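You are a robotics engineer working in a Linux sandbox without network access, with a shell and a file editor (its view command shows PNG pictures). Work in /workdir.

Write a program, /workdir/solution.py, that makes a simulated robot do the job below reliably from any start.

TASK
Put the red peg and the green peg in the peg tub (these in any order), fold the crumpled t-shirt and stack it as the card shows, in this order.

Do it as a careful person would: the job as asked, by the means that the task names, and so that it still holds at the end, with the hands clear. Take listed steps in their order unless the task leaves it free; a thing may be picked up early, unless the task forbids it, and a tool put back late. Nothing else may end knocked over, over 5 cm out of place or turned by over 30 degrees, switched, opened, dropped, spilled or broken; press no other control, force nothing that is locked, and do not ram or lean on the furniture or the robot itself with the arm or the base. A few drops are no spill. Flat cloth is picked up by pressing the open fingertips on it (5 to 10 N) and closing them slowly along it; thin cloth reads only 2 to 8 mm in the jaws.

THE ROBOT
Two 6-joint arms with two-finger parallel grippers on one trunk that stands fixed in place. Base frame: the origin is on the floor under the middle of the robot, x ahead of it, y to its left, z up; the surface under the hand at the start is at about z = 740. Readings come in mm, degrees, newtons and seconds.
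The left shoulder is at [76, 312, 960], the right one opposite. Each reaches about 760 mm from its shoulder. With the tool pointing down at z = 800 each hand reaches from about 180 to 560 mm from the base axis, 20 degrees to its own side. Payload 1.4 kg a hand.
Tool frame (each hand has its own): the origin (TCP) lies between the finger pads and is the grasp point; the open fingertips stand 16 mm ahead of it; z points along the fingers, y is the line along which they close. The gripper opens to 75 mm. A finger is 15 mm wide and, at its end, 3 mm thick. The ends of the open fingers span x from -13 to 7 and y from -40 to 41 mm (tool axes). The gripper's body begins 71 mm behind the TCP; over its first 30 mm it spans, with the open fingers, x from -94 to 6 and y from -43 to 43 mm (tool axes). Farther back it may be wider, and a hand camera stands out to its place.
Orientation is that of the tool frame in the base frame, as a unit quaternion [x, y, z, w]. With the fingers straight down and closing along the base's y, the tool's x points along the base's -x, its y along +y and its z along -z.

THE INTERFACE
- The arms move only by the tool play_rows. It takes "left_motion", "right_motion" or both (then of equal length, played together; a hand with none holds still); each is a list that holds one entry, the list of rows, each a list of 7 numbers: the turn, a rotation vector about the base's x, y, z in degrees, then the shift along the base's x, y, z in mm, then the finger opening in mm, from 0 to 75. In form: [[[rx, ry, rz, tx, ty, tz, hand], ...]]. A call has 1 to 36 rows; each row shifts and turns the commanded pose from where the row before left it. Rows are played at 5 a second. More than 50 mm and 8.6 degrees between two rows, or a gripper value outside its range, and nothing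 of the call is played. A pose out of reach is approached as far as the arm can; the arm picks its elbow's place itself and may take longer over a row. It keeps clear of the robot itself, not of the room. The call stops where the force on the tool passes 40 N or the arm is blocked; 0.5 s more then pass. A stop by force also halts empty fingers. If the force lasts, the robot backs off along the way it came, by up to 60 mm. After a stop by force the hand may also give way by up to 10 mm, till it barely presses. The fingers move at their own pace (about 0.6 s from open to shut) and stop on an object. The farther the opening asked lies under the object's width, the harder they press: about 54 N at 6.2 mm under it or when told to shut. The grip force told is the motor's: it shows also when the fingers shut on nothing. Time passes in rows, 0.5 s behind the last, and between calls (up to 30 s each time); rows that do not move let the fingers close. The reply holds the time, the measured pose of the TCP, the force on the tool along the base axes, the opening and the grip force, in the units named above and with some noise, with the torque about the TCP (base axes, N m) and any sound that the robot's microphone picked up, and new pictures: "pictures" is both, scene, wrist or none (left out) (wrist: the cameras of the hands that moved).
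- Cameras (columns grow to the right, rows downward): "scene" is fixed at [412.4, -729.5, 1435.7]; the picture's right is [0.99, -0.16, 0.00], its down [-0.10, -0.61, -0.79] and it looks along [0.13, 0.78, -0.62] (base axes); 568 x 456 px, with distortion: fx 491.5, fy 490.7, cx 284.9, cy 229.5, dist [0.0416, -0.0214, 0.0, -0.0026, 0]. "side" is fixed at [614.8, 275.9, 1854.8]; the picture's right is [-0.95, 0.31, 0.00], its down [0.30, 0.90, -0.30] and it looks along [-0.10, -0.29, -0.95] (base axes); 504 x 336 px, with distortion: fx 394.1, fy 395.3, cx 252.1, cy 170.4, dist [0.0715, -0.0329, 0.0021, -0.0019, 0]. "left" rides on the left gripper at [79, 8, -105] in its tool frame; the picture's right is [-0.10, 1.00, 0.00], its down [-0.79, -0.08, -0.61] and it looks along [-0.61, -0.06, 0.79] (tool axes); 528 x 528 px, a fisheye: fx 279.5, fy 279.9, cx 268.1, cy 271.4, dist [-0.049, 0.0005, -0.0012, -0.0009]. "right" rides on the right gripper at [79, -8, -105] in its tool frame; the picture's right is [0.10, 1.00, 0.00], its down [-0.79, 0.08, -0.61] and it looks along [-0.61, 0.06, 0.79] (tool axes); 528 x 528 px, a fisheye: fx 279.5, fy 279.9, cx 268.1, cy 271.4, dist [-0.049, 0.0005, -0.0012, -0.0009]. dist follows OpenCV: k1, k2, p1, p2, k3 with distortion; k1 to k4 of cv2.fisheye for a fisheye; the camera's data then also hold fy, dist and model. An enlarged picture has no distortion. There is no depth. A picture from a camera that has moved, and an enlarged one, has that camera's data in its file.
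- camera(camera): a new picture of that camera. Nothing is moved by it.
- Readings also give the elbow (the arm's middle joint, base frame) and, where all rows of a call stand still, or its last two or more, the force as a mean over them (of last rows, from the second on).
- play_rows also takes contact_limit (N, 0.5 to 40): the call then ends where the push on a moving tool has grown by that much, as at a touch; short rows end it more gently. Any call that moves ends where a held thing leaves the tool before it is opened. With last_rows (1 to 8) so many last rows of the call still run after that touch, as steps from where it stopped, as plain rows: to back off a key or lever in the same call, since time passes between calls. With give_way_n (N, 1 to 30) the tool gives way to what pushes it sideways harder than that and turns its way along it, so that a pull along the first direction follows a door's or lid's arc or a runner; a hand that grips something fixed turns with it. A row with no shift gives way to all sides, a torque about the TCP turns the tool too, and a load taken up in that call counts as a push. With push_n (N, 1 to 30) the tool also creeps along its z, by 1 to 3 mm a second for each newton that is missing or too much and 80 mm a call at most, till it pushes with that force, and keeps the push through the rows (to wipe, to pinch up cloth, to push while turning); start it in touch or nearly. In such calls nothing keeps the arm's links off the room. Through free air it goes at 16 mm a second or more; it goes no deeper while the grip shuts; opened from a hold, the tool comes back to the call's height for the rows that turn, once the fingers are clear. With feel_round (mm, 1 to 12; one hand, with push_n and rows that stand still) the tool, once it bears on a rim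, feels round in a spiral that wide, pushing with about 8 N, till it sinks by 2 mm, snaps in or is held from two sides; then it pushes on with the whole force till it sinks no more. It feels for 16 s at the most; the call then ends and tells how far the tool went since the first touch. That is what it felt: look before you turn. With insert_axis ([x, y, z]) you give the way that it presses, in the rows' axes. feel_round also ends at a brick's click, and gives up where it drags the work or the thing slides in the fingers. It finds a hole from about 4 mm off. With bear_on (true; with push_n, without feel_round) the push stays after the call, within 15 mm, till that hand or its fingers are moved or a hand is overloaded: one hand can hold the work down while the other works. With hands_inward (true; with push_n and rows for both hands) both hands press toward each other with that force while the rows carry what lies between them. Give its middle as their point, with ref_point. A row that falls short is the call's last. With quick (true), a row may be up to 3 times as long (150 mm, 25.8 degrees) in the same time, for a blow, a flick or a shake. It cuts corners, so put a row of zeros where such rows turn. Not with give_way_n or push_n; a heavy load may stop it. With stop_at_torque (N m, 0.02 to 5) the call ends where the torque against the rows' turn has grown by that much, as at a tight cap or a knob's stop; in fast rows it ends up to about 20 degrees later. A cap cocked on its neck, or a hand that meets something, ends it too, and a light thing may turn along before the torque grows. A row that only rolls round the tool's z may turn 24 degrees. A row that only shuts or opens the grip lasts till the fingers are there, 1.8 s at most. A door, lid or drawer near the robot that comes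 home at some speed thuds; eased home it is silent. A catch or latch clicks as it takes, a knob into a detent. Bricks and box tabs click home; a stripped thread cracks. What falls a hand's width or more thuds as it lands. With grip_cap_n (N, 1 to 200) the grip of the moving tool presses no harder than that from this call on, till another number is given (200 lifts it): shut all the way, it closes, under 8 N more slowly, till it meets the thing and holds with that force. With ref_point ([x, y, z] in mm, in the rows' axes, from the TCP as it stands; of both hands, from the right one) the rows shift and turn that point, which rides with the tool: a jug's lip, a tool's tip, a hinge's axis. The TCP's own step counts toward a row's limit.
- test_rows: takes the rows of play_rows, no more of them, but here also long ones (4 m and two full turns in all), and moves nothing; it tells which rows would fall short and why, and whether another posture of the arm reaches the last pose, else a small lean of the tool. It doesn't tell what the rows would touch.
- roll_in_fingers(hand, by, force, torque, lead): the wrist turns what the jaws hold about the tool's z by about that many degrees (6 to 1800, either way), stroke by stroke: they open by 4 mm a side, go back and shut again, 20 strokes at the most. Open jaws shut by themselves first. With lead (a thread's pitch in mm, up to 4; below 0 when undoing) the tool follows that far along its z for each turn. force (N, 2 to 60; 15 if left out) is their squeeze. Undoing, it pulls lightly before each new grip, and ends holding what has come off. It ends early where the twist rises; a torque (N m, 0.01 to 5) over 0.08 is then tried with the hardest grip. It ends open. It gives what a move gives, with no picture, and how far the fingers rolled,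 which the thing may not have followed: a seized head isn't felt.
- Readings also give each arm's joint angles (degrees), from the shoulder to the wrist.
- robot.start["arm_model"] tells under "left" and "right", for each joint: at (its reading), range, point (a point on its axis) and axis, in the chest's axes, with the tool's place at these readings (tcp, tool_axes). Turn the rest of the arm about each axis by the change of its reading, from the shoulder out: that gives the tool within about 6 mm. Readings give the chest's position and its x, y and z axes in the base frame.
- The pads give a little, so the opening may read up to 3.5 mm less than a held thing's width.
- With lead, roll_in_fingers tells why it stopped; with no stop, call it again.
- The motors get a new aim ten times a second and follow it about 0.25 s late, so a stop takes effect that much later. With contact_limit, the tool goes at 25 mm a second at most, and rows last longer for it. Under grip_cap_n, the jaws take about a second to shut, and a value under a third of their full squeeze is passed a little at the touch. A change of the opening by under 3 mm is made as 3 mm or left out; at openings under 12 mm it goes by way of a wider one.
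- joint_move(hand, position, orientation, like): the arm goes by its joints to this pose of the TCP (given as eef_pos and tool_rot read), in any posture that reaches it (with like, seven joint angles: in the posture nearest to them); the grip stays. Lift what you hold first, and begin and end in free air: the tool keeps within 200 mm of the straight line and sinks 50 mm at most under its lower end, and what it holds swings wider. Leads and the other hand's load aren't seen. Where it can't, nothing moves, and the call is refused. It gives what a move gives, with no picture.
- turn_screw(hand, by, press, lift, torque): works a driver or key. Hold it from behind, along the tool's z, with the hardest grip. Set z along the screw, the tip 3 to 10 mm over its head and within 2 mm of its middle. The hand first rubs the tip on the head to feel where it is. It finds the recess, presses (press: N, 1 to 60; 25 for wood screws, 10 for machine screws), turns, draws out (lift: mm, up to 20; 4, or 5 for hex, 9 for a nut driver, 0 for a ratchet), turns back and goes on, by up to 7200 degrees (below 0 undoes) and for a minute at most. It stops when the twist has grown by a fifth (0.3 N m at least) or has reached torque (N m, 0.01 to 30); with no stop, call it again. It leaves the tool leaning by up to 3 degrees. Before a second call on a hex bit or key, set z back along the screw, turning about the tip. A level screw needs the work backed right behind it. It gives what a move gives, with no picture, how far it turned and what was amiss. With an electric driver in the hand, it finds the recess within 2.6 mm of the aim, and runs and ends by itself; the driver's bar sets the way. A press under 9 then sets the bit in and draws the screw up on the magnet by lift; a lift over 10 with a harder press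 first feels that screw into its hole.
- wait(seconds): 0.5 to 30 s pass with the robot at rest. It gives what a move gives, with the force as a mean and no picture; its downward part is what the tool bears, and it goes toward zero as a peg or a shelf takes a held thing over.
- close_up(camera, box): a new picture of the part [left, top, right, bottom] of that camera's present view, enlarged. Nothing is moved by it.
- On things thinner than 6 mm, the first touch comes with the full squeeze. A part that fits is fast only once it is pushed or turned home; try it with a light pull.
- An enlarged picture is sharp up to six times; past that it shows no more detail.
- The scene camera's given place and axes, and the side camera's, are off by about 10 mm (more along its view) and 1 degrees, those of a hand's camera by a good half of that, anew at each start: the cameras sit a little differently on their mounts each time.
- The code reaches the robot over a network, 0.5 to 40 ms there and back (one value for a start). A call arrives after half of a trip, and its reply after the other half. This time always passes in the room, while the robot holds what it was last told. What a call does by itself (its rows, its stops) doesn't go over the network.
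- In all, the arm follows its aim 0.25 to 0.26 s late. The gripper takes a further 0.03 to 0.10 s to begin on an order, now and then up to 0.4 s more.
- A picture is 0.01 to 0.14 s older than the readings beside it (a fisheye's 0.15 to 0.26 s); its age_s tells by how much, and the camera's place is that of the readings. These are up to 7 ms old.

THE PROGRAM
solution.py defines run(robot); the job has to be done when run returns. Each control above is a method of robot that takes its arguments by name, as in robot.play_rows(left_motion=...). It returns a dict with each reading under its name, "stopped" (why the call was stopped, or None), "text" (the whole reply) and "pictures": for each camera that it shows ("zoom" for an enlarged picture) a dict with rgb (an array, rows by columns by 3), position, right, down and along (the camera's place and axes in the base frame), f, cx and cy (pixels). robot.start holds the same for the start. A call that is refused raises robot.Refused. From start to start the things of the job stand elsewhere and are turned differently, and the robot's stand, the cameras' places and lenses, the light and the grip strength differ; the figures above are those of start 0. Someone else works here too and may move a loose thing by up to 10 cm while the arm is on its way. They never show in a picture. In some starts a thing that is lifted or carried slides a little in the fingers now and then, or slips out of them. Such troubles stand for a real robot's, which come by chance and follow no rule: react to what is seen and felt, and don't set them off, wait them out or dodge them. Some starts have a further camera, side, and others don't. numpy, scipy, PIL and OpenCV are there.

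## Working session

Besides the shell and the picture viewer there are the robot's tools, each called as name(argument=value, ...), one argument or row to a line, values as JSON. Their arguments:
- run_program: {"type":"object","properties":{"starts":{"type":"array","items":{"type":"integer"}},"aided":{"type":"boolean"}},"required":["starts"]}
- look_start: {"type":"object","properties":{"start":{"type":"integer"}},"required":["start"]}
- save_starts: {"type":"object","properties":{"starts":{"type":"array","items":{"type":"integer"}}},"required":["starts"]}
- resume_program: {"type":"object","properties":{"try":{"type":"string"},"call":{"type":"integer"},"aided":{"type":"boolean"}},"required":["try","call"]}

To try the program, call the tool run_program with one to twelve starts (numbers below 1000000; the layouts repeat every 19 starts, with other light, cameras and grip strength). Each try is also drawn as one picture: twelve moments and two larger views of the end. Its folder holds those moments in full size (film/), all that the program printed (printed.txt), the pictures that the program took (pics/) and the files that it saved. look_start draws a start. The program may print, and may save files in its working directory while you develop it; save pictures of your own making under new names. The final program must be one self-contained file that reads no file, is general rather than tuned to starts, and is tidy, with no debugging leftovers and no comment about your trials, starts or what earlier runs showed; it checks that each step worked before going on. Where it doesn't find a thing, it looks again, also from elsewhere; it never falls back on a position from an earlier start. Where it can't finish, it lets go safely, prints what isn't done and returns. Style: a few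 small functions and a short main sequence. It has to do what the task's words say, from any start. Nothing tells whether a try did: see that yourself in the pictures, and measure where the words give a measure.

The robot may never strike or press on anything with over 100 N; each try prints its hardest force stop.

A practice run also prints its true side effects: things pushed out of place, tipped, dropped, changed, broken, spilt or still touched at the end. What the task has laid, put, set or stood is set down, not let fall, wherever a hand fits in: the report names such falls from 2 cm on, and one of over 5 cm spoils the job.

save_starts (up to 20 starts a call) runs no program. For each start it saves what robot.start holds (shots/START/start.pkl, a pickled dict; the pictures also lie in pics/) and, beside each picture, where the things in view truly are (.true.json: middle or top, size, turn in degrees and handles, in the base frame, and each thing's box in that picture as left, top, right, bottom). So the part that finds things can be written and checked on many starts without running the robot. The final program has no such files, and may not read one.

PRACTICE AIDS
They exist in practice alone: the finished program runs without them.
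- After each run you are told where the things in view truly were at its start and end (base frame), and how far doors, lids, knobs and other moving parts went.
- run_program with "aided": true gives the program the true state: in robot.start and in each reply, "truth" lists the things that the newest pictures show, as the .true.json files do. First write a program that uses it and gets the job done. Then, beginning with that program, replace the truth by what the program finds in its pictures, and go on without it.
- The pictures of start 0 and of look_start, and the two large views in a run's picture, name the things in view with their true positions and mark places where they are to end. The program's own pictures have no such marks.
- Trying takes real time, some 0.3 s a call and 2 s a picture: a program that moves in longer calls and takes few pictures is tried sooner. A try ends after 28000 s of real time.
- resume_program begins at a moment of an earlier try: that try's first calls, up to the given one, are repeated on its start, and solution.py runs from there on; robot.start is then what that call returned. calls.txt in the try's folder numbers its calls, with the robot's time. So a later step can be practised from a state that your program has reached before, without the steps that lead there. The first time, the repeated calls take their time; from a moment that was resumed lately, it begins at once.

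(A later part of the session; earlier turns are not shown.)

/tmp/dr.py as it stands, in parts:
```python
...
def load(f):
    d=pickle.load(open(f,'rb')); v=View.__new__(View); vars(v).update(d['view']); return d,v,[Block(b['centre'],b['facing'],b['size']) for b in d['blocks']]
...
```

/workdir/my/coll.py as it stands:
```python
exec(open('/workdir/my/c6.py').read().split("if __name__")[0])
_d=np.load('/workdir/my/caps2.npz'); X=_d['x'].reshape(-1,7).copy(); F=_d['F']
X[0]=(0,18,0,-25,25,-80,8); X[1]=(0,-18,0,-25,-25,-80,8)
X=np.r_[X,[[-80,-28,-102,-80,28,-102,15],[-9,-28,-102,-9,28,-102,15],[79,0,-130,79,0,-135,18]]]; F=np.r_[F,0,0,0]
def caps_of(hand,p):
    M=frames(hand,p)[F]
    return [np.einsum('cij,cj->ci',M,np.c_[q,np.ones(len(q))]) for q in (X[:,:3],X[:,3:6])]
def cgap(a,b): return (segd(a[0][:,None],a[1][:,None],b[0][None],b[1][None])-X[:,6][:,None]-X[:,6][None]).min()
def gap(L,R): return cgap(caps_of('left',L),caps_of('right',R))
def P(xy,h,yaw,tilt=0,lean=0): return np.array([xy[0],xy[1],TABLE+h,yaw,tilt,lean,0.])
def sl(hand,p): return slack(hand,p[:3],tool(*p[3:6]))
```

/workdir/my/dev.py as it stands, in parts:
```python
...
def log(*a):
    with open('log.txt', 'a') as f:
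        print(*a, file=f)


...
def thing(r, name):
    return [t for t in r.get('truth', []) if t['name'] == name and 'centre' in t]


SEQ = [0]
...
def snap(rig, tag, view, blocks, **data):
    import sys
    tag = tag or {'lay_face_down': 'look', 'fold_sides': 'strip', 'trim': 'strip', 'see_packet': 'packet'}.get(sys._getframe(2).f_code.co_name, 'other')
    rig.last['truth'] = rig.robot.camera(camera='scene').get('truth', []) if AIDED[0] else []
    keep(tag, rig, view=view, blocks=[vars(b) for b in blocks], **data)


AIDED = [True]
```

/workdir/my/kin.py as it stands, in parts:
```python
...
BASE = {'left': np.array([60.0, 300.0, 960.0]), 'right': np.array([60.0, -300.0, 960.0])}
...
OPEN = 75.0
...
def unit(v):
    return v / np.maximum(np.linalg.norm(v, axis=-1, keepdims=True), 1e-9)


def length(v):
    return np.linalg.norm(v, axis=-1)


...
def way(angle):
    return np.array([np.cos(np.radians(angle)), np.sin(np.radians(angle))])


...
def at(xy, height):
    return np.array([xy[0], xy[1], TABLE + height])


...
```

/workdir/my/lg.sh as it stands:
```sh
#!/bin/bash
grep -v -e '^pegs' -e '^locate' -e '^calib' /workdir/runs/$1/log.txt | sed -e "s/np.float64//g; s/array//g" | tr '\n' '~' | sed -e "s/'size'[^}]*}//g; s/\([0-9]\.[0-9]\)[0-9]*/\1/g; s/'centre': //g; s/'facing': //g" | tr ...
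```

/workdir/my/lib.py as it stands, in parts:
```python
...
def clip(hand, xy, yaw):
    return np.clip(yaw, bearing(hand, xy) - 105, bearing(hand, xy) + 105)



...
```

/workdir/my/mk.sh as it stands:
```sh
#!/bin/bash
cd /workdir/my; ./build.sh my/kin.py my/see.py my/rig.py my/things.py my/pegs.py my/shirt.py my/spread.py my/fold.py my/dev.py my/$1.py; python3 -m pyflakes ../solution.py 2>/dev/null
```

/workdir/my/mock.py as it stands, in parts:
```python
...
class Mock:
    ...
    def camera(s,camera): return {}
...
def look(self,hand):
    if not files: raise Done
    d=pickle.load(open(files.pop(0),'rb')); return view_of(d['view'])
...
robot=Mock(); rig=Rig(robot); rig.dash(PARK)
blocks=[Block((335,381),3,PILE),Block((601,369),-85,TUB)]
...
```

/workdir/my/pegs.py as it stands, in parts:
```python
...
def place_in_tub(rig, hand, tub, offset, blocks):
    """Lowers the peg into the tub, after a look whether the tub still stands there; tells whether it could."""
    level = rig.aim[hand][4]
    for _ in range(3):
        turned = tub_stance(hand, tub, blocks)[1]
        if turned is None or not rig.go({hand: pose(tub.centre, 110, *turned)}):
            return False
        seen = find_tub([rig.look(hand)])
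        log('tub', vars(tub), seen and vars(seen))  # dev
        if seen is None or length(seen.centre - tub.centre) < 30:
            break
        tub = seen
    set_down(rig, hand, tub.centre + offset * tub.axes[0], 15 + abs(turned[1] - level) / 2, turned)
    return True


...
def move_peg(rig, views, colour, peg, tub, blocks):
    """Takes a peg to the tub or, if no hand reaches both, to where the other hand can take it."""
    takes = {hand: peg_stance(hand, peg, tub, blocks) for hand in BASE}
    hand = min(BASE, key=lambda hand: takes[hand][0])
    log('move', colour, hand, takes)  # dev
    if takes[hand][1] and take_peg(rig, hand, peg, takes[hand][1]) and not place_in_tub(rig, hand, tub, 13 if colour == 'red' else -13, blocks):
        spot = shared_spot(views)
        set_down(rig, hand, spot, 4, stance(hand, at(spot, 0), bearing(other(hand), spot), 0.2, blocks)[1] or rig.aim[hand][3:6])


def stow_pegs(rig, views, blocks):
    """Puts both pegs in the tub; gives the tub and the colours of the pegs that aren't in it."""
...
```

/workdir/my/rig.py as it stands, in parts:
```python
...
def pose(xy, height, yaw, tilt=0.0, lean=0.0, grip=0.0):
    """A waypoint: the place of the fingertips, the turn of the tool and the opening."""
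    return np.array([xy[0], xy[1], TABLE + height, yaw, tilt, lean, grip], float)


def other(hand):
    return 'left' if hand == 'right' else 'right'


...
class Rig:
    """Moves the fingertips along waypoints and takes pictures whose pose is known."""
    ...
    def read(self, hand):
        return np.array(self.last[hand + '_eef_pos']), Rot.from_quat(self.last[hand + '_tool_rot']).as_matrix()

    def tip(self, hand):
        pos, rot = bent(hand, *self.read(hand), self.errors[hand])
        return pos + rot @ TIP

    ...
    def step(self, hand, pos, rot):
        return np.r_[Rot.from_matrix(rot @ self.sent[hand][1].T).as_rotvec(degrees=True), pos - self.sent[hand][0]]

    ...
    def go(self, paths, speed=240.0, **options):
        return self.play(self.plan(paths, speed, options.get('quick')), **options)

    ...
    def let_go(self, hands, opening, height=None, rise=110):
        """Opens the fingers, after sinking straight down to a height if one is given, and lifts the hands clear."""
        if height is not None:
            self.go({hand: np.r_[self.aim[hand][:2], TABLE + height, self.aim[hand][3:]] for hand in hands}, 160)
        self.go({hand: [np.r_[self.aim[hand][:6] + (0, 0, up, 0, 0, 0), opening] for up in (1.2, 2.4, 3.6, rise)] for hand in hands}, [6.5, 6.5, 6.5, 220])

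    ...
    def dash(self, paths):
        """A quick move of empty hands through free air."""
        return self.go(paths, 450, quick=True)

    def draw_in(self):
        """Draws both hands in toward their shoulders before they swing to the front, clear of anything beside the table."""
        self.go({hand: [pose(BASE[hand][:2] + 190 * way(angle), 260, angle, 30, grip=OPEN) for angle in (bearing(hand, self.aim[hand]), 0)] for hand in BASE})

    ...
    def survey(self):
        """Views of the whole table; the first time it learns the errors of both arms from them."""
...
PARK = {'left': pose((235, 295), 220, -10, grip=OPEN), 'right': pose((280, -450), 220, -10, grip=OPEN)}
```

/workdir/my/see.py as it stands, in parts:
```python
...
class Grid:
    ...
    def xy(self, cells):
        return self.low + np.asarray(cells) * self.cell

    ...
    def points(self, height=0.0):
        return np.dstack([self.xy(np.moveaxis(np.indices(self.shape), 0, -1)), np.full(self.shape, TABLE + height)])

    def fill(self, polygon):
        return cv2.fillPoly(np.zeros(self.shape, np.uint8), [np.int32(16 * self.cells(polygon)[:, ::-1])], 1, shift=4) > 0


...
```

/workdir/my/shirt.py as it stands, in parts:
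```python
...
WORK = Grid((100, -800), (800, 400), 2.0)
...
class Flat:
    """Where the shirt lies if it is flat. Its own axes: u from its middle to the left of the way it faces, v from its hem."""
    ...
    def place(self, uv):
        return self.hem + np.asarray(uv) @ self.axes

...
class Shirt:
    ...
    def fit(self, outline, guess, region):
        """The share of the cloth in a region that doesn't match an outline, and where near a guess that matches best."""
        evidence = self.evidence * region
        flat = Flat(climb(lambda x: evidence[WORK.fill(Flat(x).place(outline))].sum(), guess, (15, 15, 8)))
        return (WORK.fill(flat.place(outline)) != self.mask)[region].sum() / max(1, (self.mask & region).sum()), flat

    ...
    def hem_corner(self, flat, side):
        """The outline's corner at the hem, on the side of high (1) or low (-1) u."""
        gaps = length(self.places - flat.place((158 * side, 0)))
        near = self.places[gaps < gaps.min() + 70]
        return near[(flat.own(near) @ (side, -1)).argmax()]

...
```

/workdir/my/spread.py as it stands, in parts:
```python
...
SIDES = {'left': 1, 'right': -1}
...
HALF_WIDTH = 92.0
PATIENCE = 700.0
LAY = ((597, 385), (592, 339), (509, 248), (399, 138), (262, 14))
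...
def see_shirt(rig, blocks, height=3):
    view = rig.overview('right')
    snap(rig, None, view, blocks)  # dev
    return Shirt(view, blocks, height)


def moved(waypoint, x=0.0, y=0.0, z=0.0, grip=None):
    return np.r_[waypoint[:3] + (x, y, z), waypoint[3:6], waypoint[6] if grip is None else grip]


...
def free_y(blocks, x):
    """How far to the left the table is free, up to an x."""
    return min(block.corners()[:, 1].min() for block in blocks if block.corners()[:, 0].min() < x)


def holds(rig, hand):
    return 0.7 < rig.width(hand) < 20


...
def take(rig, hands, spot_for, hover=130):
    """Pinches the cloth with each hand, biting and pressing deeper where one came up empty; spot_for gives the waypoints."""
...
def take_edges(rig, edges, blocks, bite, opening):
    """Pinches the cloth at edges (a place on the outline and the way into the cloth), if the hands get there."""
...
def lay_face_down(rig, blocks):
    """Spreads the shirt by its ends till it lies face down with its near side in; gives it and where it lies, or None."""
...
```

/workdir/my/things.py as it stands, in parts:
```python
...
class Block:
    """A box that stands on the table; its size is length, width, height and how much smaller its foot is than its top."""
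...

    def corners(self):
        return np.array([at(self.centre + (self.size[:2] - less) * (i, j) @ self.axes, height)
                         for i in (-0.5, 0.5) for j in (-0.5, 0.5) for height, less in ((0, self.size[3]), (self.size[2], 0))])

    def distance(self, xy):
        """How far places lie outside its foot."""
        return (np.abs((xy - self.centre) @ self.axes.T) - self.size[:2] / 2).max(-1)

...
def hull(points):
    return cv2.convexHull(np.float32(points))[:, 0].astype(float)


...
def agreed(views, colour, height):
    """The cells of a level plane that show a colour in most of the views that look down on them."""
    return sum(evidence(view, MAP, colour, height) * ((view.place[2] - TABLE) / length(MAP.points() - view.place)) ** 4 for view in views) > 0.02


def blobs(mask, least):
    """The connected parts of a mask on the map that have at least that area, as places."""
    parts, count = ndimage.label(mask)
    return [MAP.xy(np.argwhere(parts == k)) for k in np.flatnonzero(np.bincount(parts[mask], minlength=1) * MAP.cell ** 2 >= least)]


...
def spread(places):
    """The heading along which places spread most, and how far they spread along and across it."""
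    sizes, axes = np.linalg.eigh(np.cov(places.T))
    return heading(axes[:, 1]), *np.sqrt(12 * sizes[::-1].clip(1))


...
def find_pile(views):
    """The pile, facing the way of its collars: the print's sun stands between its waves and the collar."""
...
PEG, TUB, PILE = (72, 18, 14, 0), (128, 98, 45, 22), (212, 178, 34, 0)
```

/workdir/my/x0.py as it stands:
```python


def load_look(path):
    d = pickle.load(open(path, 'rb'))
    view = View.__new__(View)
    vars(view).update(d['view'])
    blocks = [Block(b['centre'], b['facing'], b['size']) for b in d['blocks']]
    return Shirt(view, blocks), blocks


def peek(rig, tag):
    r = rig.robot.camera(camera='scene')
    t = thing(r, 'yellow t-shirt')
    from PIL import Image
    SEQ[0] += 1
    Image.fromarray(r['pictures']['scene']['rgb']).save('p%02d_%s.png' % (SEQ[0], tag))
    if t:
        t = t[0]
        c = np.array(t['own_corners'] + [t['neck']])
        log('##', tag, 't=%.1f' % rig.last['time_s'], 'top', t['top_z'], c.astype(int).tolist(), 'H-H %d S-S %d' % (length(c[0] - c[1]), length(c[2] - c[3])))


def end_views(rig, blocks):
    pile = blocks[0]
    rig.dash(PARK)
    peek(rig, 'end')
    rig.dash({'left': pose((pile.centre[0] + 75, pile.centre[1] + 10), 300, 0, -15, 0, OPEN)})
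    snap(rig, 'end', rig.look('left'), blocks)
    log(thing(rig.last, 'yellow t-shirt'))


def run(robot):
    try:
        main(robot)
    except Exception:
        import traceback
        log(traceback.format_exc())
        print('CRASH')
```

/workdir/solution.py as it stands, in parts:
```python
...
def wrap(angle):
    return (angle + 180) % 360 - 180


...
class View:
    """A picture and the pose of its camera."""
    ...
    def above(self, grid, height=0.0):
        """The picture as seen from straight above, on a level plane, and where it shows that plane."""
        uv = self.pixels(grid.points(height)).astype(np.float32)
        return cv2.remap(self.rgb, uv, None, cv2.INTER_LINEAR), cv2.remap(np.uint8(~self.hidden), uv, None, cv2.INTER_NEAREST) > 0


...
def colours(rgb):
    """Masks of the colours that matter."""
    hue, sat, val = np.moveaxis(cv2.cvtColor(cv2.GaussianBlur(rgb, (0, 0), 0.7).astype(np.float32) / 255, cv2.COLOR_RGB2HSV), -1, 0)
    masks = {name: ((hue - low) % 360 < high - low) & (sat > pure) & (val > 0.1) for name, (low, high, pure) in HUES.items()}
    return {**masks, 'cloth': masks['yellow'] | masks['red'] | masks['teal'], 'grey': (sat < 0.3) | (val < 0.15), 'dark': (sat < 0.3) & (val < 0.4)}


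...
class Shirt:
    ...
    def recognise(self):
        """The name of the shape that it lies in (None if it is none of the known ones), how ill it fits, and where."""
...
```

```bash
cd /workdir; cat > my/fold.py <<'E'


# ---------------------------------------------------------------- folding

AT_HEM = {'left': (-115, 12, 0), 'right': (-68, -6, 0)}
HEM_UP = {'left': (-120, 18, 10), 'right': (-68, -6, 0)}
OVER_THE_FOLD = ((0, 0.96), (0.7, 0.55), (1, 0.12))
FOLDED = np.array([(-96, 100), (96, 100), (96, 325), (-96, 325)])
STACKED = (229, 189, 52, 0)


def flip(rig, hand, edge, end, blocks, tug=(0, 0)):
    """Turns a flap over, so that a place on its edge comes to lie at end; a tug on the way down draws the rest of it in."""
    if take_edges(rig, {hand: (edge, unit(end - edge))}, blocks, 22, 30):
        spot, radius = rig.aim[hand], length(end - edge) / 2
        rig.go({hand: [pose(spot[:2] + share * (end - spot[:2]) + pull * np.array(tug), max(18, height * radius), spot[3], (1 - share) * spot[4])
                       for share, height, pull in ((0.12, 0.42, 0), (0.5, 0.85, 0.4), (0.85, 0.55, 1), (1, 0, 0))]}, 150)
        rig.let_go([hand], 30)


def fold_sides(rig, shirt, flat, blocks):
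    """Turns the far side in by its sleeve, and then the hem's corners that haven't followed; gives the strip if its sides are straight."""
    near, reach = np.median(shirt.sides(flat, range(300, 400, 20))[:, 0]), shirt.sides(flat, [325])[0, 1]
    folds = {'left': near, 'right': np.clip(near + 2 * HALF_WIDTH + 2, 82, 106)}
    log('far', folds, round(reach))  # dev
    flip(rig, 'right', flat.place((reach, 325)), flat.place((2 * folds['right'] + 10 - reach, 340)), blocks, 25 * flat.axes[1])
    shirt = see_shirt(rig, blocks)
    for hand in ('right', 'left'):
        side = -SIDES[hand]
        u, v = flat.own(shirt.hem_corner(flat, side))
        log('strip', shirt.sides(flat, range(20, 420, 40)).T.astype(int).tolist(), hand, round(u), round(v))  # dev
        if side * (u - folds[hand]) > 14:
            rig.dash({other(hand): PARK[other(hand)]})
            flip(rig, hand, flat.place((u, v + 15)), flat.place((2 * folds[hand] - 10 * side - u, 10)), blocks)
            shirt = see_shirt(rig, blocks)
    log('strip', shirt.sides(flat, range(20, 420, 40)).T.astype(int).tolist())  # dev
    sides = shirt.sides(flat, range(40, 390, 20))
    log('straight', abs(sides - np.median(sides, 0)).max().round(), abs(np.diff(sides) - 2 * HALF_WIDTH).max().round())  # dev
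    return shirt if np.all(abs(sides - np.median(sides, 0)) < STRAIGHT) and np.all(abs(np.diff(sides) - 2 * HALF_WIDTH) < STRAIGHT + 2) else None


def take_hem(rig, strip, flat):
    """Takes the two corners of the strip's hem, the near one with the left hand."""
    def spot_for(hand, deeper):
        side, inset = -SIDES[hand], 9 + deeper / 2.5
        v = strip.sides(flat, middle + side * np.array([15, 35, 55]), 0)[:, 0].max()
        u = strip.sides(flat, [v + 20])[0, int(side > 0)]
        return pose(flat.place((u - side * (inset - 1), v + inset)), 0, *AT_HEM[hand], grip=36 + deeper)

    middle = flat.own(strip.places)[:, 0].mean()
    rig.dash({'left': moved(spot_for('left', 0), -10, 100, 130), 'right': moved(spot_for('right', 0), 40, 0, 150)})
    return take(rig, BASE, spot_for, 80)


def fold_in_half(rig, strip, flat, blocks):
    """Lifts the hem, draws the strip along by it till its collar is in reach of both hands, looks where that is and lays the hem on the shoulders; gives the place of the fold."""
    if not take_hem(rig, strip, flat):
        return None
    held = {hand: flat.own(rig.tip(hand)[:2]) for hand in BASE}
    outline, middle = flat.own(hull(strip.places)), np.mean(list(held.values()), 0)
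    drawn = np.array([415, min(50, free_y(blocks, 490) + 80)]) - flat.place(middle)
    laid = rig.go({hand: [pose(flat.place(uv) + share * drawn, height, *HEM_UP[hand]) for share, height in ((0.1, 50), (1, 170))] for hand, uv in held.items()}, 140)
    if laid:
        view = rig.look('right')
        snap(rig, 'drawn', view, blocks)  # dev
        beyond = WORK.points()[..., 1] < rig.tip('right')[1] - 210
        misfit, now = Shirt(view, blocks).fit(outline, flat.x + np.r_[drawn - 65 * flat.axes[1], 0], beyond)
        shift = strip.sides(flat, range(300, 400, 20)).mean() - middle[0]
        crease = (outline[:, 1].max() - 76) / 2
        log('half', held, drawn, flat.x, now.x, '%.3f' % misfit, round(shift), round(crease))  # dev
        laid = rig.go({hand: [pose(now.place((u + shift, crease + along * (crease - v))), height * crease, *HEM_UP[hand]) for along, height in OVER_THE_FOLD]
                       for hand, (u, v) in held.items()}, 140)
    rig.let_go(BASE, 34, None if laid else 60, 55)
    rig.dash({'left': PARK['left']})
    return now.place((middle[0] + shift, crease + 25)) if laid else None


def look_down(rig, hand, xy, yaw):
    """A view from above a place."""
    rig.dash({hand: pose(xy, 275, yaw, grip=OPEN), other(hand): PARK[other(hand)]})
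    return rig.look(hand)


def see_packet(rig, fold, blocks):
    """The folded shirt and where it lies, if it is square and of the pile's width."""
    view = look_down(rig, 'right', fold + (15, -30), -25)
    snap(rig, 'packet', view, blocks)  # dev
    shirt = Shirt(view, blocks, 18)
    misfit, flat = shirt.fit(FOLDED, np.r_[shirt.places.mean(0), -95], shirt.mask | True)
    width = np.median(np.diff(shirt.sides(flat, range(130, 290, 20))))
    log('packet', fold, flat.x, '%.3f' % misfit, round(width), shirt.sides(flat, range(110, 330, 30)).T.astype(int).tolist(), shirt.sides(flat, range(-75, 76, 30), 0).T.astype(int).tolist())  # dev
    return (shirt, flat) if misfit < 0.2 and abs(width - STACKED[1]) < 28 else None


# ---------------------------------------------------------------- stacking

def see_pile(rig, pile):
    view = look_down(rig, 'left', pile.centre, 0)
    snap(rig, 'pile', view, [pile])  # dev
    return view


def take_fold(rig, packet, flat):
    """Takes the folded shirt at the middle of its fold with the left hand; gives how far it reaches from there, or None."""
    u = packet.sides(flat, range(130, 220, 20)).mean()
    v = np.median(packet.sides(flat, u + np.array([-20, 0, 20]), 0)[:, 0])
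    rig.dash({'right': PARK['right']})
    if take(rig, ['left'], lambda hand, deeper: pose(flat.place((u, v + 14 + deeper / 2)), 0, flat.facing + 90, grip=44 + deeper), 110):
        log('held', flat.own(rig.tip('left')[:2]), round(u), round(v), np.percentile(flat.own(packet.places)[:, 1], 99))  # dev
        return np.percentile(flat.own(packet.places)[:, 1], 99) - flat.own(rig.tip('left')[:2])[1]


def roll_onto(rig, pile, reach):
    """Drags the shirt by its fold out over the pile and rolls it back onto it; its collar end stays down all the way, which keeps the flaps shut."""
    held, top = rig.aim['left'], PILE_TOP
    out = ((-15, -75, 0.76 * reach, -5), (0, 0, top + 0.68 * reach, -25), (55, 45, top + 0.72 * reach, -65), (130, 32, top + 0.72 * reach, -90),
           (100 + 0.5 * reach, 22, top + 0.68 * reach, -90), (128 + 0.6 * reach, 20, 0.75 * reach, -90))
    back = ((165, 18, 0.88 * reach, -90), (90, 12, 0.86 * reach, -90), (20, 6, 0.76 * reach, -90), (-50, 0, 112, -90), (-90, 0, top + 18, -90))
    path = lambda steps: [pose(np.maximum(pile.place((ahead, aside)), (NEAREST, -np.inf)), height, pile.facing + yaw) for ahead, aside, height, yaw in steps]
    rolled = rig.go({'left': [moved(held, 0, 5, 70), moved(held, -15, 25, 0.68 * reach), *path(out)]}, 180) and holds(rig, 'left')
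    glance(rig, 'far')  # dev
    rolled = rolled and rig.go({'left': path(back)}, 180) and holds(rig, 'left')
    glance(rig, 'laid')  # dev
    rig.let_go(['left'], 34, None if rolled else 80, 60)
    return rolled


def smooth(rig, pile):
    """Spreads the stacked shirt's front out by opening the fingers on it, and pats the corners of its fold down."""
    strokes = [(pose(pile.place((ahead, 0)), height, pile.facing, grip=grip), speed) for ahead in (-50, 10, 65)
               for height, grip, speed in ((95, 4, 220), (46, 4, 100), (47.2, OPEN, 6.5), (48.4, OPEN, 6.5), (49.6, OPEN, 6.5), (95, OPEN, 200))]
    pats = [(pose(np.maximum(pile.place((-88, aside)), (NEAREST + 8, -np.inf)), height, pile.facing, grip=32), speed) for aside in (68, -68)
            for height, speed in ((100, 220), (34, 80), (100, 200))]
    for path, speeds in (zip(*strokes), zip(*pats)):
        if not rig.go({'left': path}, speeds):
            rig.let_go(['left'], rig.aim['left'][6], rise=60)


def stack(rig, packet, flat, pile):
    """Turns the folded shirt over onto the pile; tells whether it got there."""
    reach = take_fold(rig, packet, flat)
    stacked = bool(reach) and roll_onto(rig, pile, reach)
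    if stacked:
        neatness(see_pile(rig, pile), pile, STACKED[2])  # dev
        smooth(rig, pile)
    return stacked


def neatness(view, pile, height):
    """How far the cloth on the pile sticks out beyond it, and where the sun of the print on top lies."""
    cloth, sun = (max(blobs(agreed([view], colour, height), least), key=len, default=None) for colour, least in (('cloth', 20000), ('red', 1000)))
    if cloth is None or sun is None:
        return np.inf, np.inf
    log('over', np.percentile(pile.own(cloth), (0.2, 99.8), 0).T.round().tolist(), 'sun', pile.own(sun.mean(0)), len(sun) * 4, 'waves', [(pile.own(w.mean(0)), len(w) * 4, round(spread(w)[0] - pile.facing)) for w in blobs(agreed([view], 'teal', height), 600)])  # dev
    return np.percentile(Block(pile.place((5, 0)), pile.facing, STACKED).distance(cloth), 99.8), length(pile.own(sun.mean(0)) - (-30, 0))


PILE_TOP, NEAREST, STRAIGHT = 42.0, 185.0, 30.0
E
python3 - <<'E'
s=open('my/things.py').read()
s=s.replace('''    def corners(self):
        return np.array([at(self.centre + (self.size[:2] - less) * (i, j) @ self.axes, height)''','''    def place(self, own):
        return self.centre + own @ self.axes

    def own(self, xy):
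        """How far places lie ahead of its middle, and to its left."""
        return (xy - self.centre) @ self.axes.T

    def corners(self):
        return np.array([at(self.place((self.size[:2] - less) * (i, j)), height)''')
s=s.replace("(np.abs((xy - self.centre) @ self.axes.T) - self.size[:2] / 2)","(np.abs(self.own(xy)) - self.size[:2] / 2)")
open('my/things.py','w').write(s)
s=open('my/pegs.py').read()
s=s.replace("13 if colour == 'red' else -13","18 if colour == 'red' else -18").replace("tub.centre + offset * tub.axes[0]","tub.place((offset, 0))")
open('my/pegs.py','w').write(s)
s=open('my/dev.py').read()
s+='''

def glance(rig, tag):
    if AIDED[0]:
        r = rig.robot.camera(camera='scene')
        from PIL import Image
        SEQ[0] += 1
        Image.fromarray(r['pictures']['scene']['rgb']).save('p%02d_%s.png' % (SEQ[0], tag))
        for t in thing(r, 'yellow t-shirt'):
            log('##', tag, 't=%.1f' % rig.last['time_s'], 'top', t['top_z'], np.array(t['own_corners'] + [t['neck']]).astype(int).tolist())
'''
open('my/dev.py','w').write(s)
s=open('my/spread.py').read()
s=s.replace("PATIENCE = 700.0","PATIENCE = 400.0")
open('my/spread.py','w').write(s)
E
cat > my/m2.py <<'E'


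def fold_and_stack(rig, pile, blocks):
    while found := lay_face_down(rig, blocks):
        strip = fold_sides(rig, *found, blocks)
        fold = strip and fold_in_half(rig, strip, found[1], blocks)
        if fold is None:
            continue
        view = see_pile(rig, pile)
        pile = blocks[0] = find_pile([view]) or pile
        log('pile', vars(pile), neatness(view, pile, PILE_TOP))
        packet = see_packet(rig, fold, blocks)
        if packet and stack(rig, *packet, pile):
            log('neat', neatness(see_pile(rig, pile), pile, STACKED[2]))
            log(thing(rig.last, 'yellow t-shirt'), thing(rig.last, 'folded yellow t-shirt'))
            return True


def main(robot):
    rig = Rig(robot)
    rig.draw_in()
    views = rig.survey()
    pile = find_pile(views)
    tub, left = stow_pegs(rig, views, [pile])
    done = fold_and_stack(rig, pile, [pile, tub])
    rig.dash(PARK)
    print(left, done)


def run(robot):
    try:
        main(robot)
    except Exception:
        import traceback
        log(traceback.format_exc())
        print('CRASH')
E
cat > /tmp/e3.py <<'E'
class Fake(Shirt):
    def __init__(s,poly,blocks=None,height=0):
        s.mask=WORK.fill(poly); s.evidence=np.where(s.mask,1,-1); s.places=WORK.xy(np.argwhere(s.mask)); s.area=len(s.places)*4; s.shows_print=False
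Shirt=Fake; Rig.look=lambda s,h: POLY[0]; POLY=[None]; snap=peek=glance=neatness=lambda *a,**k:0
for px,py,pf in ((336,64,0),(283,70,5),(278,148,1),(285,207,-5),(336,216,1),(289,263,9),(295,176,-8),(335,381,3)):
    log('case',px,py,pf)
    pile=Block((px,py),pf,PILE); blocks=[pile]
    f2=Flat(np.r_[375,-75,-95])
    POLY[0]=f2.place(np.array([(97,207),(94,418),(53,436),(-53,436),(-94,418),(-97,207)]))
    see_pile(rig,pile)
    log(stack(rig,*see_packet(rig,np.array([385,-70]),blocks),pile)); see_pile(rig,pile); rig.dash(PARK)
E
my/mk.sh m2; python3 my/mock.py "$(cat /tmp/e3.py)" | tail -30; grep -n -e SLACK -e GAP -e case -e True -e False /tmp/mock_start16/log.txt | sed 's/e\[[^]]*\] F\[[^]]*\] w[0-9.]* f0//g' | cut -c1-400| head -30; cat my/mock.py
```

```text
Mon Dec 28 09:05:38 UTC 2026
2:case 336 64 0
18:True
21:case 283 70 5
33:  [56.6|0] l [193  62 860]   SLACK left 3 [193  62 810] -3 SLACK left 4 [193  62 817] -3 SLACK left 5 [193  62 824] -5
35:  [65.6|0] l [348  76 812] e- F[-1  1 -1] w75.0 f0  SLACK left 8 [233  65 794] -1 SLACK left 13 [233  65 796] -0
37:  [74.0|1] l [201  -5 786] e- F[-1  1 -1] w32.0 f0  SLACK left 9 [192 130 796] -1 SLACK left 10 [192 130 793] -4 SLACK left 11 [192 130 790] -3 SLACK left 14 [192 130 778] -3 SLACK left 15 [192 130 783] -8 SLACK left 16 [192 130 789] -4 SLACK left 17 [192 130 794] -1 SLACK left 28 [201  -5 800] -0 SLACK left 29 [201  -5 787] -7 SLACK left 30 [201  -5 783] -9 SLACK left 31 [201  -5 780] -12 SLAC
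38:  [75.3|1] l [201  -5 840]   SLACK left 0 [201  -5 793] -4 SLACK left 1 [201  -5 799] -1
39:True
42:case 278 148 1
54:  [98.4|1] l [188 146 860]   SLACK left 3 [187 146 808] -0 SLACK left 4 [187 146 813] -3 SLACK left 5 [187 146 819] -7 SLACK left 6 [187 146 825] -3
56:  [107.4|1] l [343 149 835]   SLACK left 7 [227 147 794] -0
57:  [115.1|1] l [193  79 801] e- F[-1  1 -1] w32.0 f0  SLACK left 12 [192 214 781] -3 SLACK left 26 [192  78 787] -5 SLACK left 27 [192  78 783] -8 SLACK left 28 [192  78 780] -11 SLACK left 29 [192  78 776] -7 SLACK left 30 [192  78 774] -5 SLACK left 31 [192  78 778] -8 SLACK left 32 [192  79 783] -9 SLACK left 33 [192  79 789] -5 SLACK left 34 [192  78 794] -1
59:True
62:case 285 207 -5
74:  [138.5|1] l [195 215 860]   SLACK left 3 [195 214 810] -2 SLACK left 4 [195 214 817] -6 SLACK left 5 [195 214 824] -1
77:  [154.6|1] l [193 147 840]   SLACK left 10 [203 282 784] -1 SLACK left 25 [192 147 789] -2 SLACK left 28 [192 147 778] -3 SLACK left 29 [192 147 784] -4 SLACK left 30 [192 147 789] -1
78:True
81:case 336 216 1
97:True
100:case 289 263 9
112:  [211.5|1] l [200 249 860]   SLACK left 3 [200 248 817] -2
115:  [226.6|1] l [213 182 840]   SLACK left 10 [192 316 781] -1 SLACK left 26 [212 182 784] -4 SLACK left 27 [212 182 795] -1
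116:True
119:case 295 176 -8
131:  [248.5|2] l [206 189 860]   SLACK left 3 [205 188 812] -3 SLACK left 4 [205 188 822] -2
134:  [264.4|2] l [198 121 840]   SLACK left 10 [217 255 784] -2 SLACK left 24 [198 121 791] -0 SLACK left 25 [198 121 789] -2 SLACK left 28 [198 121 778] -3 SLACK left 29 [198 121 784] -4 SLACK left 30 [198 121 789] -1
135:True
138:case 335 381 3
154:True
"""python3 my/mock.py 'expr' view-globs... : dry run of solution.py pieces with saved views"""
import sys,glob,pickle,os
os.makedirs('/tmp/mock_start16',exist_ok=True); os.chdir('/tmp/mock_start16'); os.system('rm -f *')
C={}; exec(open("/workdir/my/coll.py").read(),C)
exec(open('/workdir/solution.py').read())
def view_of(d):
    v=View.__new__(View); vars(v).update(d); return v
files=[f for p in sys.argv[2:] for f in sorted(glob.glob('/workdir/'+p))]
class Mock:
    def __init__(s):
        s.start=pickle.load(open('/workdir/shots/16/start.pkl','rb')); s.r=dict(s.start); s.t=0
    def play_rows(s,left_motion=None,right_motion=None,**k):
        r=s.r=dict(s.r,stopped=None,text=''); n=len((left_motion or right_motion)[0]); worst=99; where=None
        assert not(left_motion and right_motion) or len(left_motion[0])==len(right_motion[0])
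        for i in range(n):
            P={}
            for h,m in (('left',left_motion),('right',right_motion)):
                if m:
                    row=np.array(m[0][i]); lim=3 if k.get('quick') else 1
                    assert length(row[:3])<=8.6*lim and length(row[3:6])<=50*lim and 0<=row[6]<=75,(h,row)
                    r[h+'_eef_pos']=np.array(r[h+'_eef_pos'])+row[3:6]; r[h+'_tool_rot']=(Rot.from_rotvec(row[:3],degrees=True)*Rot.from_quat(r[h+'_tool_rot'])).as_quat(); r[h+'_grip_width']=max(row[6],WIDTH)
                R=Rot.from_quat(r[h+'_tool_rot']).as_matrix(); tip=r[h+'_eef_pos']+R@TIP
                if m and slack(h,tip,R)<0: r['text']+=' SLACK %s %d %s %.0f'%(h,i,np.int32(tip),slack(h,tip,R))
                y,t,l=Rot.from_matrix(R@tool(0)).as_euler('ZYX',degrees=True); P[h]=np.r_[tip,y,-t,l,0]
            g=C['gap'](P['left'],P['right']); where=(i,np.int32(P['left']),np.int32(P['right'])) if g<worst else where; worst=min(worst,g)
        if worst<32: r['text']+=' GAP %.0f %s %s %s'%(worst,*where)
        s.t+=n/5+.5; r['time_s']=s.t; return r
    def test_rows(s,**k):
        kept,t=dict(s.r),s.t; r=s.play_rows(**k,quick=True); s.r,s.t=kept,t
        return {'text':'fall short' if 'GAP -' in r['text'] else 'ok'}
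    def wait(s,seconds): s.t+=seconds; return s.r
    def camera(s,camera): return {}
WIDTH=3
class Done(Exception): pass
def look(self,hand):
    if not files: raise Done
    d=pickle.load(open(files.pop(0),'rb')); return view_of(d['view'])
Rig.look=look; keep=lambda *a,**k:None
robot=Mock(); rig=Rig(robot); rig.dash(PARK)
blocks=[Block((335,381),3,PILE),Block((601,369),-85,TUB)]
try: exec(sys.argv[1])
except Done: pass
```

```bash
cd /workdir; python3 - <<'E'
s=open('my/fold.py').read()
a=s.index('def roll_onto'); b=s.index('def stack(')
s=s[:a]+'''def over(pile, ahead, aside, height, yaw, grip=0):
    """A waypoint over the pile; near the robot the hand leans away from it."""
    xy = np.maximum(pile.place((ahead, aside)), (186, -np.inf))
    back = max(0, 182 + abs(way(yaw)) @ (79, 43) - xy[0]) / 2
    return pose(xy, height, pile.facing + yaw, *back * way(yaw) * (-1, 1), grip)


def roll_onto(rig, pile, reach):
    """Drags the shirt by its fold out over the pile and rolls it back onto it; its collar end stays down all the way, which keeps the flaps shut."""
    held, top = rig.aim['left'], PILE_TOP
    out = ((-15, -75, 0.76 * reach, -5), (0, 0, top + 0.68 * reach, -25), (55, 45, top + 0.72 * reach, -65), (130, 32, top + 0.72 * reach, -90),
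           (100 + 0.5 * reach, 22, top + 0.68 * reach, -90), (128 + 0.6 * reach, 20, 0.75 * reach, -90))
    back = ((165, 18, 0.88 * reach), (90, 12, 0.86 * reach), (20, 6, 0.76 * reach), (-50, 0, 112), (-90, 0, top + 18))
    rolled = rig.go({'left': [moved(held, 0, 5, 70), moved(held, -15, 25, 0.68 * reach), *(over(pile, *step) for step in out)]}, 180) and holds(rig, 'left')
    glance(rig, 'far')  # dev
    rolled = rolled and rig.go({'left': [over(pile, *step, -90) for step in back]}, 180) and holds(rig, 'left')
    glance(rig, 'laid')  # dev
    rig.let_go(['left'], 34, None if rolled else 80, 60)
    return rolled


def smooth(rig, pile):
    """Spreads the stacked shirt's front out by opening the fingers on it, and pats the corners of its fold down."""
    stroke = ((95, 4, 220), (46, 4, 100), (47.2, OPEN, 6.5), (48.4, OPEN, 6.5), (49.6, OPEN, 6.5), (95, OPEN, 200))
    pat = ((100, 20, 220), (34, 20, 80), (100, 20, 200))
    for ahead, aside, yaw, steps in ((-50, 0, 0, stroke), (10, 0, 0, stroke), (65, 0, 0, stroke), (-88, -70, -90, pat), (-88, 70, -90, pat)):
        if not rig.go({'left': [over(pile, ahead, aside, height, yaw, grip) for height, grip, _ in steps]}, [step[2] for step in steps]):
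            rig.let_go(['left'], 20, rise=60)


'''+s[b:]
s=s.replace("PILE_TOP, NEAREST, STRAIGHT = 42.0, 185.0, 30.0","PILE_TOP, STRAIGHT = 42.0, 30.0")
open('my/fold.py','w').write(s)
E
my/mk.sh m2; python3 my/mock.py "$(cat /tmp/e3.py)" | tail -30; grep -n -e SLACK -e GAP -e case -e False /tmp/mock_start16/log.txt | sed 's/e\[[^]]*\] F\[[^]]*\] w[0-9.]* f0//g' | cut -c1-400| head -30
```

```text
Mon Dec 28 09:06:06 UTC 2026
2:case 336 64 0
24:case 283 70 5
46:case 278 148 1
68:case 285 207 -5
90:case 336 216 1
112:case 289 263 9
134:case 295 176 -8
146:  [249.2|2] l [206 189 860]   SLACK left 3 [205 188 817] -1
151:  [263.9|2] l [198 119 840]   SLACK left 16 [198 118 820] -1 SLACK left 22 [198 118 823] -1
156:case 335 381 3
```

```bash
cd /workdir; for s in 0 1 2 3 4 6 7 8 11 12 15 17; do echo "== $s: $(my/lg.sh 037_start$s | grep -e '^fit' | awk '{print $2, $(NF-2)}' | tr '\n' ';')"; done; grep -h '^fit' runs/037_start3/log.txt; H=3 G="(150,-760),(720,0)" python3 my/show.py 3 6 'runs/037_start[0-7]/k0[1-5]_look.pkl' 2>&1 | tail -2; cat my/last.py my/show.py
```

```text
== 0: None 0.1;None 0.1;None 0.1;diagonal 0.0;flat 0.1;
== 1: None 0.1;None 0.1;None 0.1;diagonal 0.0;flat 0.0;
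== 2: None 0.1;None 0.1;None 0.1;diagonal 0.0;flat 0.0;
== 3: None 0.1;None 0.1;None 0.1;diagonal 0.0;flat 0.0;
== 4: None 0.1;None 0.1;None 0.1;None 0.1;None 0.1;diagonal 0.0;flat 0.0;
== 6: None 0.1;None 0.1;None 0.1;diagonal 0.0;None 0.1;None 0.1;None 0.1;diagonal 0.0;None 0.1;None 0.1;None 0.1;diagonal 0.0;flat 0.0;
== 7: None 0.1;None 0.1;None 0.1;None 0.1;None 0.1;None 0.1;flat 0.0;None 0.1;None 0.1;None 0.1;diagonal 0.0;flat 0.0;
== 8: None 0.1;None 0.1;None 0.1;diagonal 0.0;flat 0.0;
== 11: None 0.1;None 0.1;None 0.1;diagonal 0.0;flat 0.0;
== 12: None 0.1;None 0.1;None 0.1;diagonal 0.0;flat 0.0;
== 15: None 0.1;None 0.1;None 0.1;yokeless 0.0;None 0.1;diagonal 0.0;flat 0.0;
== 17: None 0.1;None 0.1;flat 0.0;diagonal 0.0;flat 0.0;
fit None None 0.115 False 31020.0
fit None None 0.115 True 47104.0
fit None None 0.115 True 53260.0
fit diagonal [ 293.8 -396.4  -35.4] 0.038 True 104784.0
fit flat [ 366.7 -302.3  -98.9] 0.012 False 116016.0
import sys,glob
run=sys.argv[1]; tags=sys.argv[2].split(','); out=[]
for s in sys.argv[3].split(','):
    for t in tags:
        f=sorted(glob.glob(f'/workdir/runs/{run}_start{s}/k*_{t}.pkl'))
        if f: out.append(f[-1])
print(' '.join(out))
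import sys,glob,pickle
exec(''.join(open(f'/workdir/my/{n}.py').read() for n in ('kin','see')))
sys.path.insert(0,'/workdir/my'); import cam
def view_of(d):
    v=View.__new__(View); vars(v).update(d); return v
def draw(f,G,key='view',mask=True):
    d=pickle.load(open(f,'rb')); v=view_of(d[key]); im=v.above(G,float(__import__('os').environ.get('H',3)))[0]
    im=np.ascontiguousarray(im[::-1,::-1]); px=lambda q:tuple(np.int32(np.array(G.shape)-1-G.cells(q))[::-1].tolist())
    if d.get('truth'):
        t=d['truth']
        for n,q in zip(('H1','H2','S1','S2','N'),t['own_corners']+[t['neck']]):
            cv2.circle(im,px(q),2,(255,0,255),-1); cv2.putText(im,n,px(q),0,.4,(0,0,255),1)
    for line in d.get('lines',[]):
        cv2.polylines(im,[np.array([px(q) for q in line])],False,(0,255,255),1)
    for q in d.get('marks',[]): cv2.drawMarker(im,px(q),(255,255,255),0,8)
    return im
if __name__=='__main__':
    cell=float(sys.argv[1]); cols=int(sys.argv[2]); import os; G=Grid(*eval(os.environ.get("G","(140,-700),(700,160)")),cell)
    fs=[f for p in sys.argv[3:] for f in sorted(glob.glob(p))]
    fs=[f for f in fs if 'view' in pickle.load(open(f,'rb'))]
    cam.sheet([draw(f,G) for f in fs],cols,'/workdir/my/a.png',[f.split('start')[1].split('/')[0]+' '+f.split('/')[-1][1:-4] for f in fs])
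```

```bash
cd /workdir; F=""; for s in 0 1 2 3 4 6 7 8 11 12 15 17; do set -- $(ls runs/037_start$s/k*_look.pkl | tail -2); F="$F $1 $2"; done; H=3 G="(150,-700),(700,-20)" python3 my/show.py 2.6 6 $F; for s in 0 1 2 3 4 6 7 8 11 12 15 17; do echo "== $s: $(grep -e '^fit' runs/037_start$s/log.txt | tail -2 | awk '{print $2, $(NF-2)}' | tr '\n' ';') $(grep '^turn' runs/037_start$s/log.txt | tail -1 | awk '{print $NF}')"; done
```

```text
== 0: diagonal 0.045;flat 0.102; False
== 1: diagonal 0.032;flat 0.018; True
== 2: diagonal 0.053;flat 0.073; False
== 3: diagonal 0.038;flat 0.012; True
== 4: diagonal 0.057;flat 0.021; True
== 6: diagonal 0.058;flat 0.029; False
== 7: diagonal 0.051;flat 0.037; True
== 8: diagonal 0.036;flat 0.012; True
== 11: diagonal 0.031;flat 0.012; False
== 12: diagonal 0.051;flat 0.014; True
== 15: diagonal 0.041;flat 0.057; True
== 17: diagonal 0.035;flat 0.019; False
```

View /workdir/my/a.png

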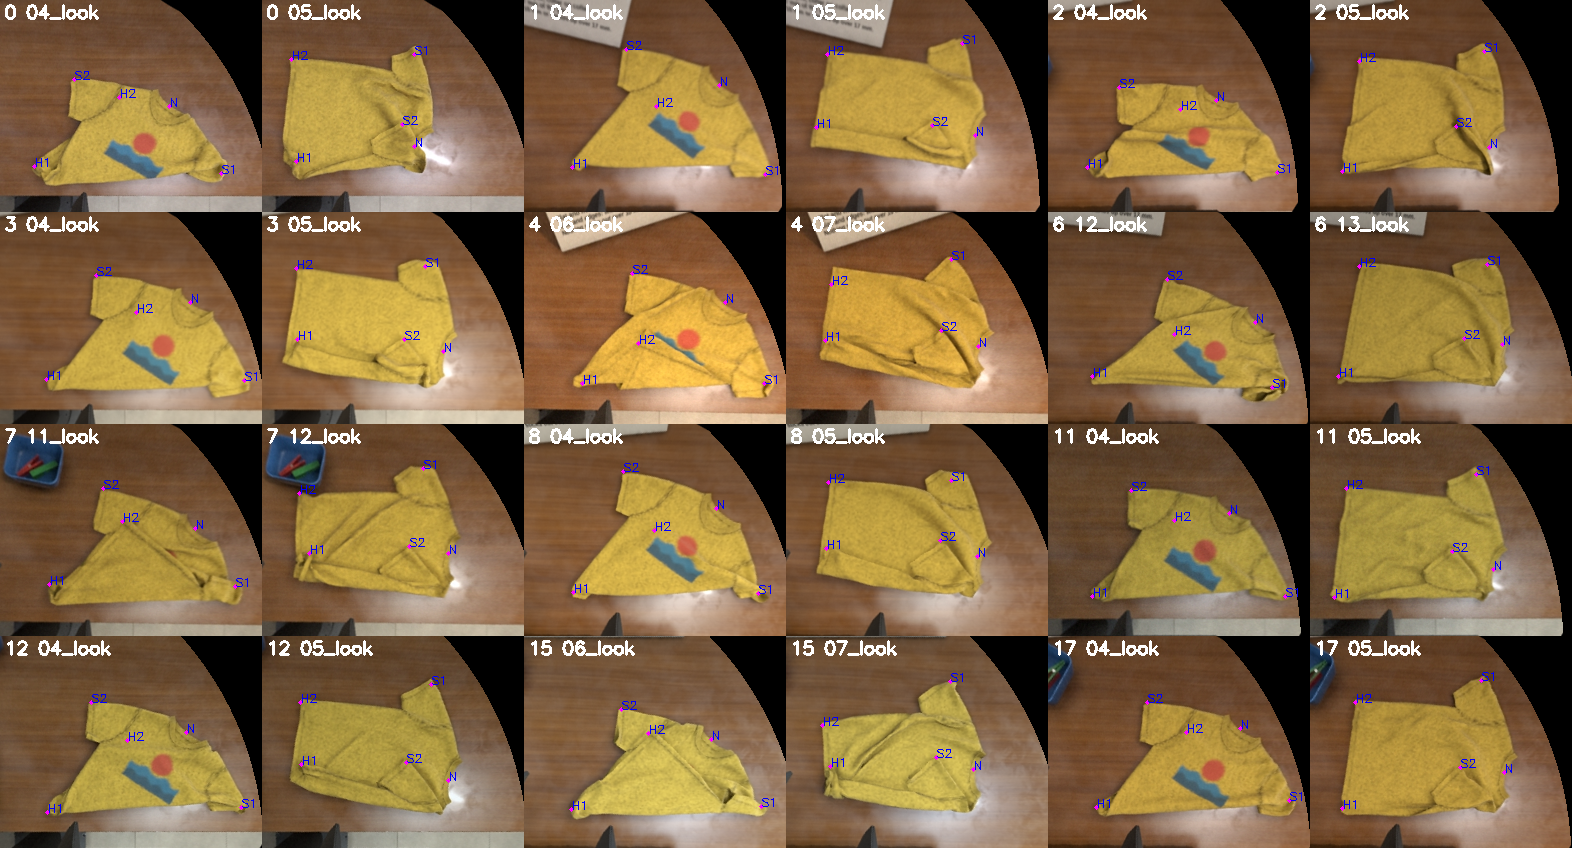

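```bash
cd /workdir; cat > /tmp/sh.py <<'E'
import os,glob,pickle,sys
os.makedirs('/tmp/w',exist_ok=True); os.chdir('/tmp/w')
exec(open('/workdir/solution.py').read()); exec(open('/workdir/my/x0.py').read())
for f in sorted(glob.glob('/workdir/runs/03[67]_start*/k*_look.pkl')):
    d=pickle.load(open(f,'rb')); shirt,blocks=load_look(f)
    if shirt.area<83000: continue
    shape,mis,flat=shirt.recognise()
    if shape!='diagonal': continue
    t=d['truth']; N=np.array(t['neck'][:2]); S=np.array(t['own_corners'][2:])[:,:2]; S1=S[S[:,1].argmin()]
    sh=flat.place((110,shirt.sides(flat,[110],0)[0,1]))
    view=View.__new__(View); vars(view).update(d['view']); m=colours(view.above(WORK,3)[0])
    red=WORK.xy(np.argwhere(m['red']&shirt.mask)); teal=WORK.xy(np.argwhere(m['teal']&shirt.mask))
    out=''
    if len(red)>50 and len(teal)>50:
        out='sun %s %d wave %s %d dir %.0f N-sun %.0f'%(flat.own(red.mean(0)).round(),len(red)*4,flat.own(teal.mean(0)).round(),len(teal)*4,wrap(2*(spread(teal)[0]-flat.facing-90))/2,length(N-red.mean(0)))
    log=[l for l in open(os.path.dirname(f)+'/log.txt')]
    k=int(f.split('/k')[-1][:2]); i=[j for j,l in enumerate(log) if l.startswith('## %d look'%k)][0]
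    pin=[l for l in log[i:i+14] if ' w' in l and 'f5' in l or 'f4' in l][:1]
    nxt=[l for l in log[i+3:] if l.startswith('fit')][:1]
    log=lambda *a:0
    print(f[14:-9],'%.3f'%mis,'N',flat.own(N).round(),'S1',flat.own(S1).round(),'|sh-N| %.0f'%length(sh-N),out,'->',' '.join(nxt[0].split()[1:2]+nxt[0].split()[-3:-2]) if nxt else '')
E
python3 /tmp/sh.py
```

```text
036_start0/k07 0.075 N [ -7. 428.] S1 [-139.  426.] |sh-N| 119 sun [  5. 303.] 1832 wave [ 13. 252.] 4488 dir 3 N-sun 126 -> flat 0.024
036_start1/k04 0.036 N [ -3. 421.] S1 [-222.  337.] |sh-N| 114 sun [  2. 300.] 1372 wave [  5. 255.] 4072 dir 10 N-sun 121 -> flat 0.015
036_start11/k06 0.045 N [-23. 415.] S1 [-240.  359.] |sh-N| 133  -> flat 0.026
036_start12/k08 0.031 N [ -1. 422.] S1 [-235.  333.] |sh-N| 112  -> flat 0.029
036_start15/k06 0.056 N [ 11. 431.] S1 [-227.  341.] |sh-N| 102  -> flat 0.011
036_start17/k10 0.033 N [ -3. 431.] S1 [-214.  361.] |sh-N| 116  -> flat 0.006
036_start2/k04 0.040 N [ -5. 420.] S1 [-237.  335.] |sh-N| 115 sun [ -4. 298.] 1808 wave [  2. 249.] 3980 dir 5 N-sun 122 -> flat 0.016
036_start3/k06 0.032 N [  0. 424.] S1 [-203.  371.] |sh-N| 110  -> flat 0.017
036_start3/k12 0.031 N [  4. 426.] S1 [-233.  338.] |sh-N| 107  -> 
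036_start4/k12 0.047 N [  9. 433.] S1 [-190.  384.] |sh-N| 103  -> 
036_start6/k04 0.037 N [ -4. 424.] S1 [-234.  325.] |sh-N| 115 sun [ -6. 298.] 1660 wave [ -2. 248.] 4564 dir 4 N-sun 126 -> flat 0.010
036_start7/k04 0.052 N [  1. 426.] S1 [-232.  354.] |sh-N| 111 sun [-10. 301.] 1832 wave [ -1. 250.] 4272 dir 3 N-sun 125 -> flat 0.020
036_start8/k08 0.032 N [  6. 434.] S1 [-225.  328.] |sh-N| 107  -> flat 0.018
037_start0/k04 0.045 N [ -3. 423.] S1 [-213.  356.] |sh-N| 114 sun [ -2. 306.] 1912 wave [ -2. 256.] 4424 dir 6 N-sun 118 -> flat 0.102
037_start1/k04 0.032 N [ -4. 422.] S1 [-246.  323.] |sh-N| 115 sun [ -3. 300.] 1528 wave [ -1. 251.] 4468 dir 4 N-sun 122 -> flat 0.018
037_start11/k04 0.031 N [ -8. 419.] S1 [-250.  316.] |sh-N| 118 sun [ -6. 301.] 1900 wave [ -5. 247.] 5264 dir -0 N-sun 117 -> flat 0.012
037_start12/k04 0.051 N [ -5. 419.] S1 [-235.  346.] |sh-N| 116 sun [ -2. 313.] 1680 wave [ -3. 261.] 5152 dir 3 N-sun 105 -> flat 0.014
037_start15/k06 0.041 N [  7. 425.] S1 [-204.  375.] |sh-N| 105  -> flat 0.057
037_start17/k04 0.035 N [  3. 429.] S1 [-212.  354.] |sh-N| 109 sun [ -3. 298.] 1800 wave [  5. 246.] 4004 dir 5 N-sun 131 -> flat 0.019
037_start2/k04 0.053 N [ -6. 420.] S1 [-232.  327.] |sh-N| 117 sun [ -5. 317.] 1644 wave [  0. 268.] 3432 dir -1 N-sun 104 -> flat 0.073
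037_start3/k04 0.038 N [ -0. 423.] S1 [-232.  340.] |sh-N| 112 sun [ -6. 290.] 1648 wave [ -4. 237.] 4712 dir 1 N-sun 133 -> flat 0.012
037_start4/k06 0.057 N [  2. 433.] S1 [-211.  335.] |sh-N| 112  -> flat 0.021
037_start6/k04 0.028 N [ -3. 424.] S1 [-234.  320.] |sh-N| 113 sun [ -4. 298.] 1460 wave [ -2. 248.] 4900 dir 1 N-sun 126 -> None 0.115
037_start6/k08 0.032 N [ -1. 430.] S1 [-185.  386.] |sh-N| 113  -> None 0.115
037_start6/k12 0.058 N [ -7. 430.] S1 [-159.  345.] |sh-N| 120 sun [ 12. 303.] 1584 wave [ 24. 252.] 4088 dir 4 N-sun 129 -> flat 0.029
037_start7/k11 0.051 N [ -6. 425.] S1 [-181.  380.] |sh-N| 117  -> flat 0.037
037_start8/k04 0.036 N [  4. 424.] S1 [-223.  328.] |sh-N| 107 sun [ -1. 299.] 1348 wave [  1. 251.] 4784 dir 4 N-sun 125 -> flat 0.012
```

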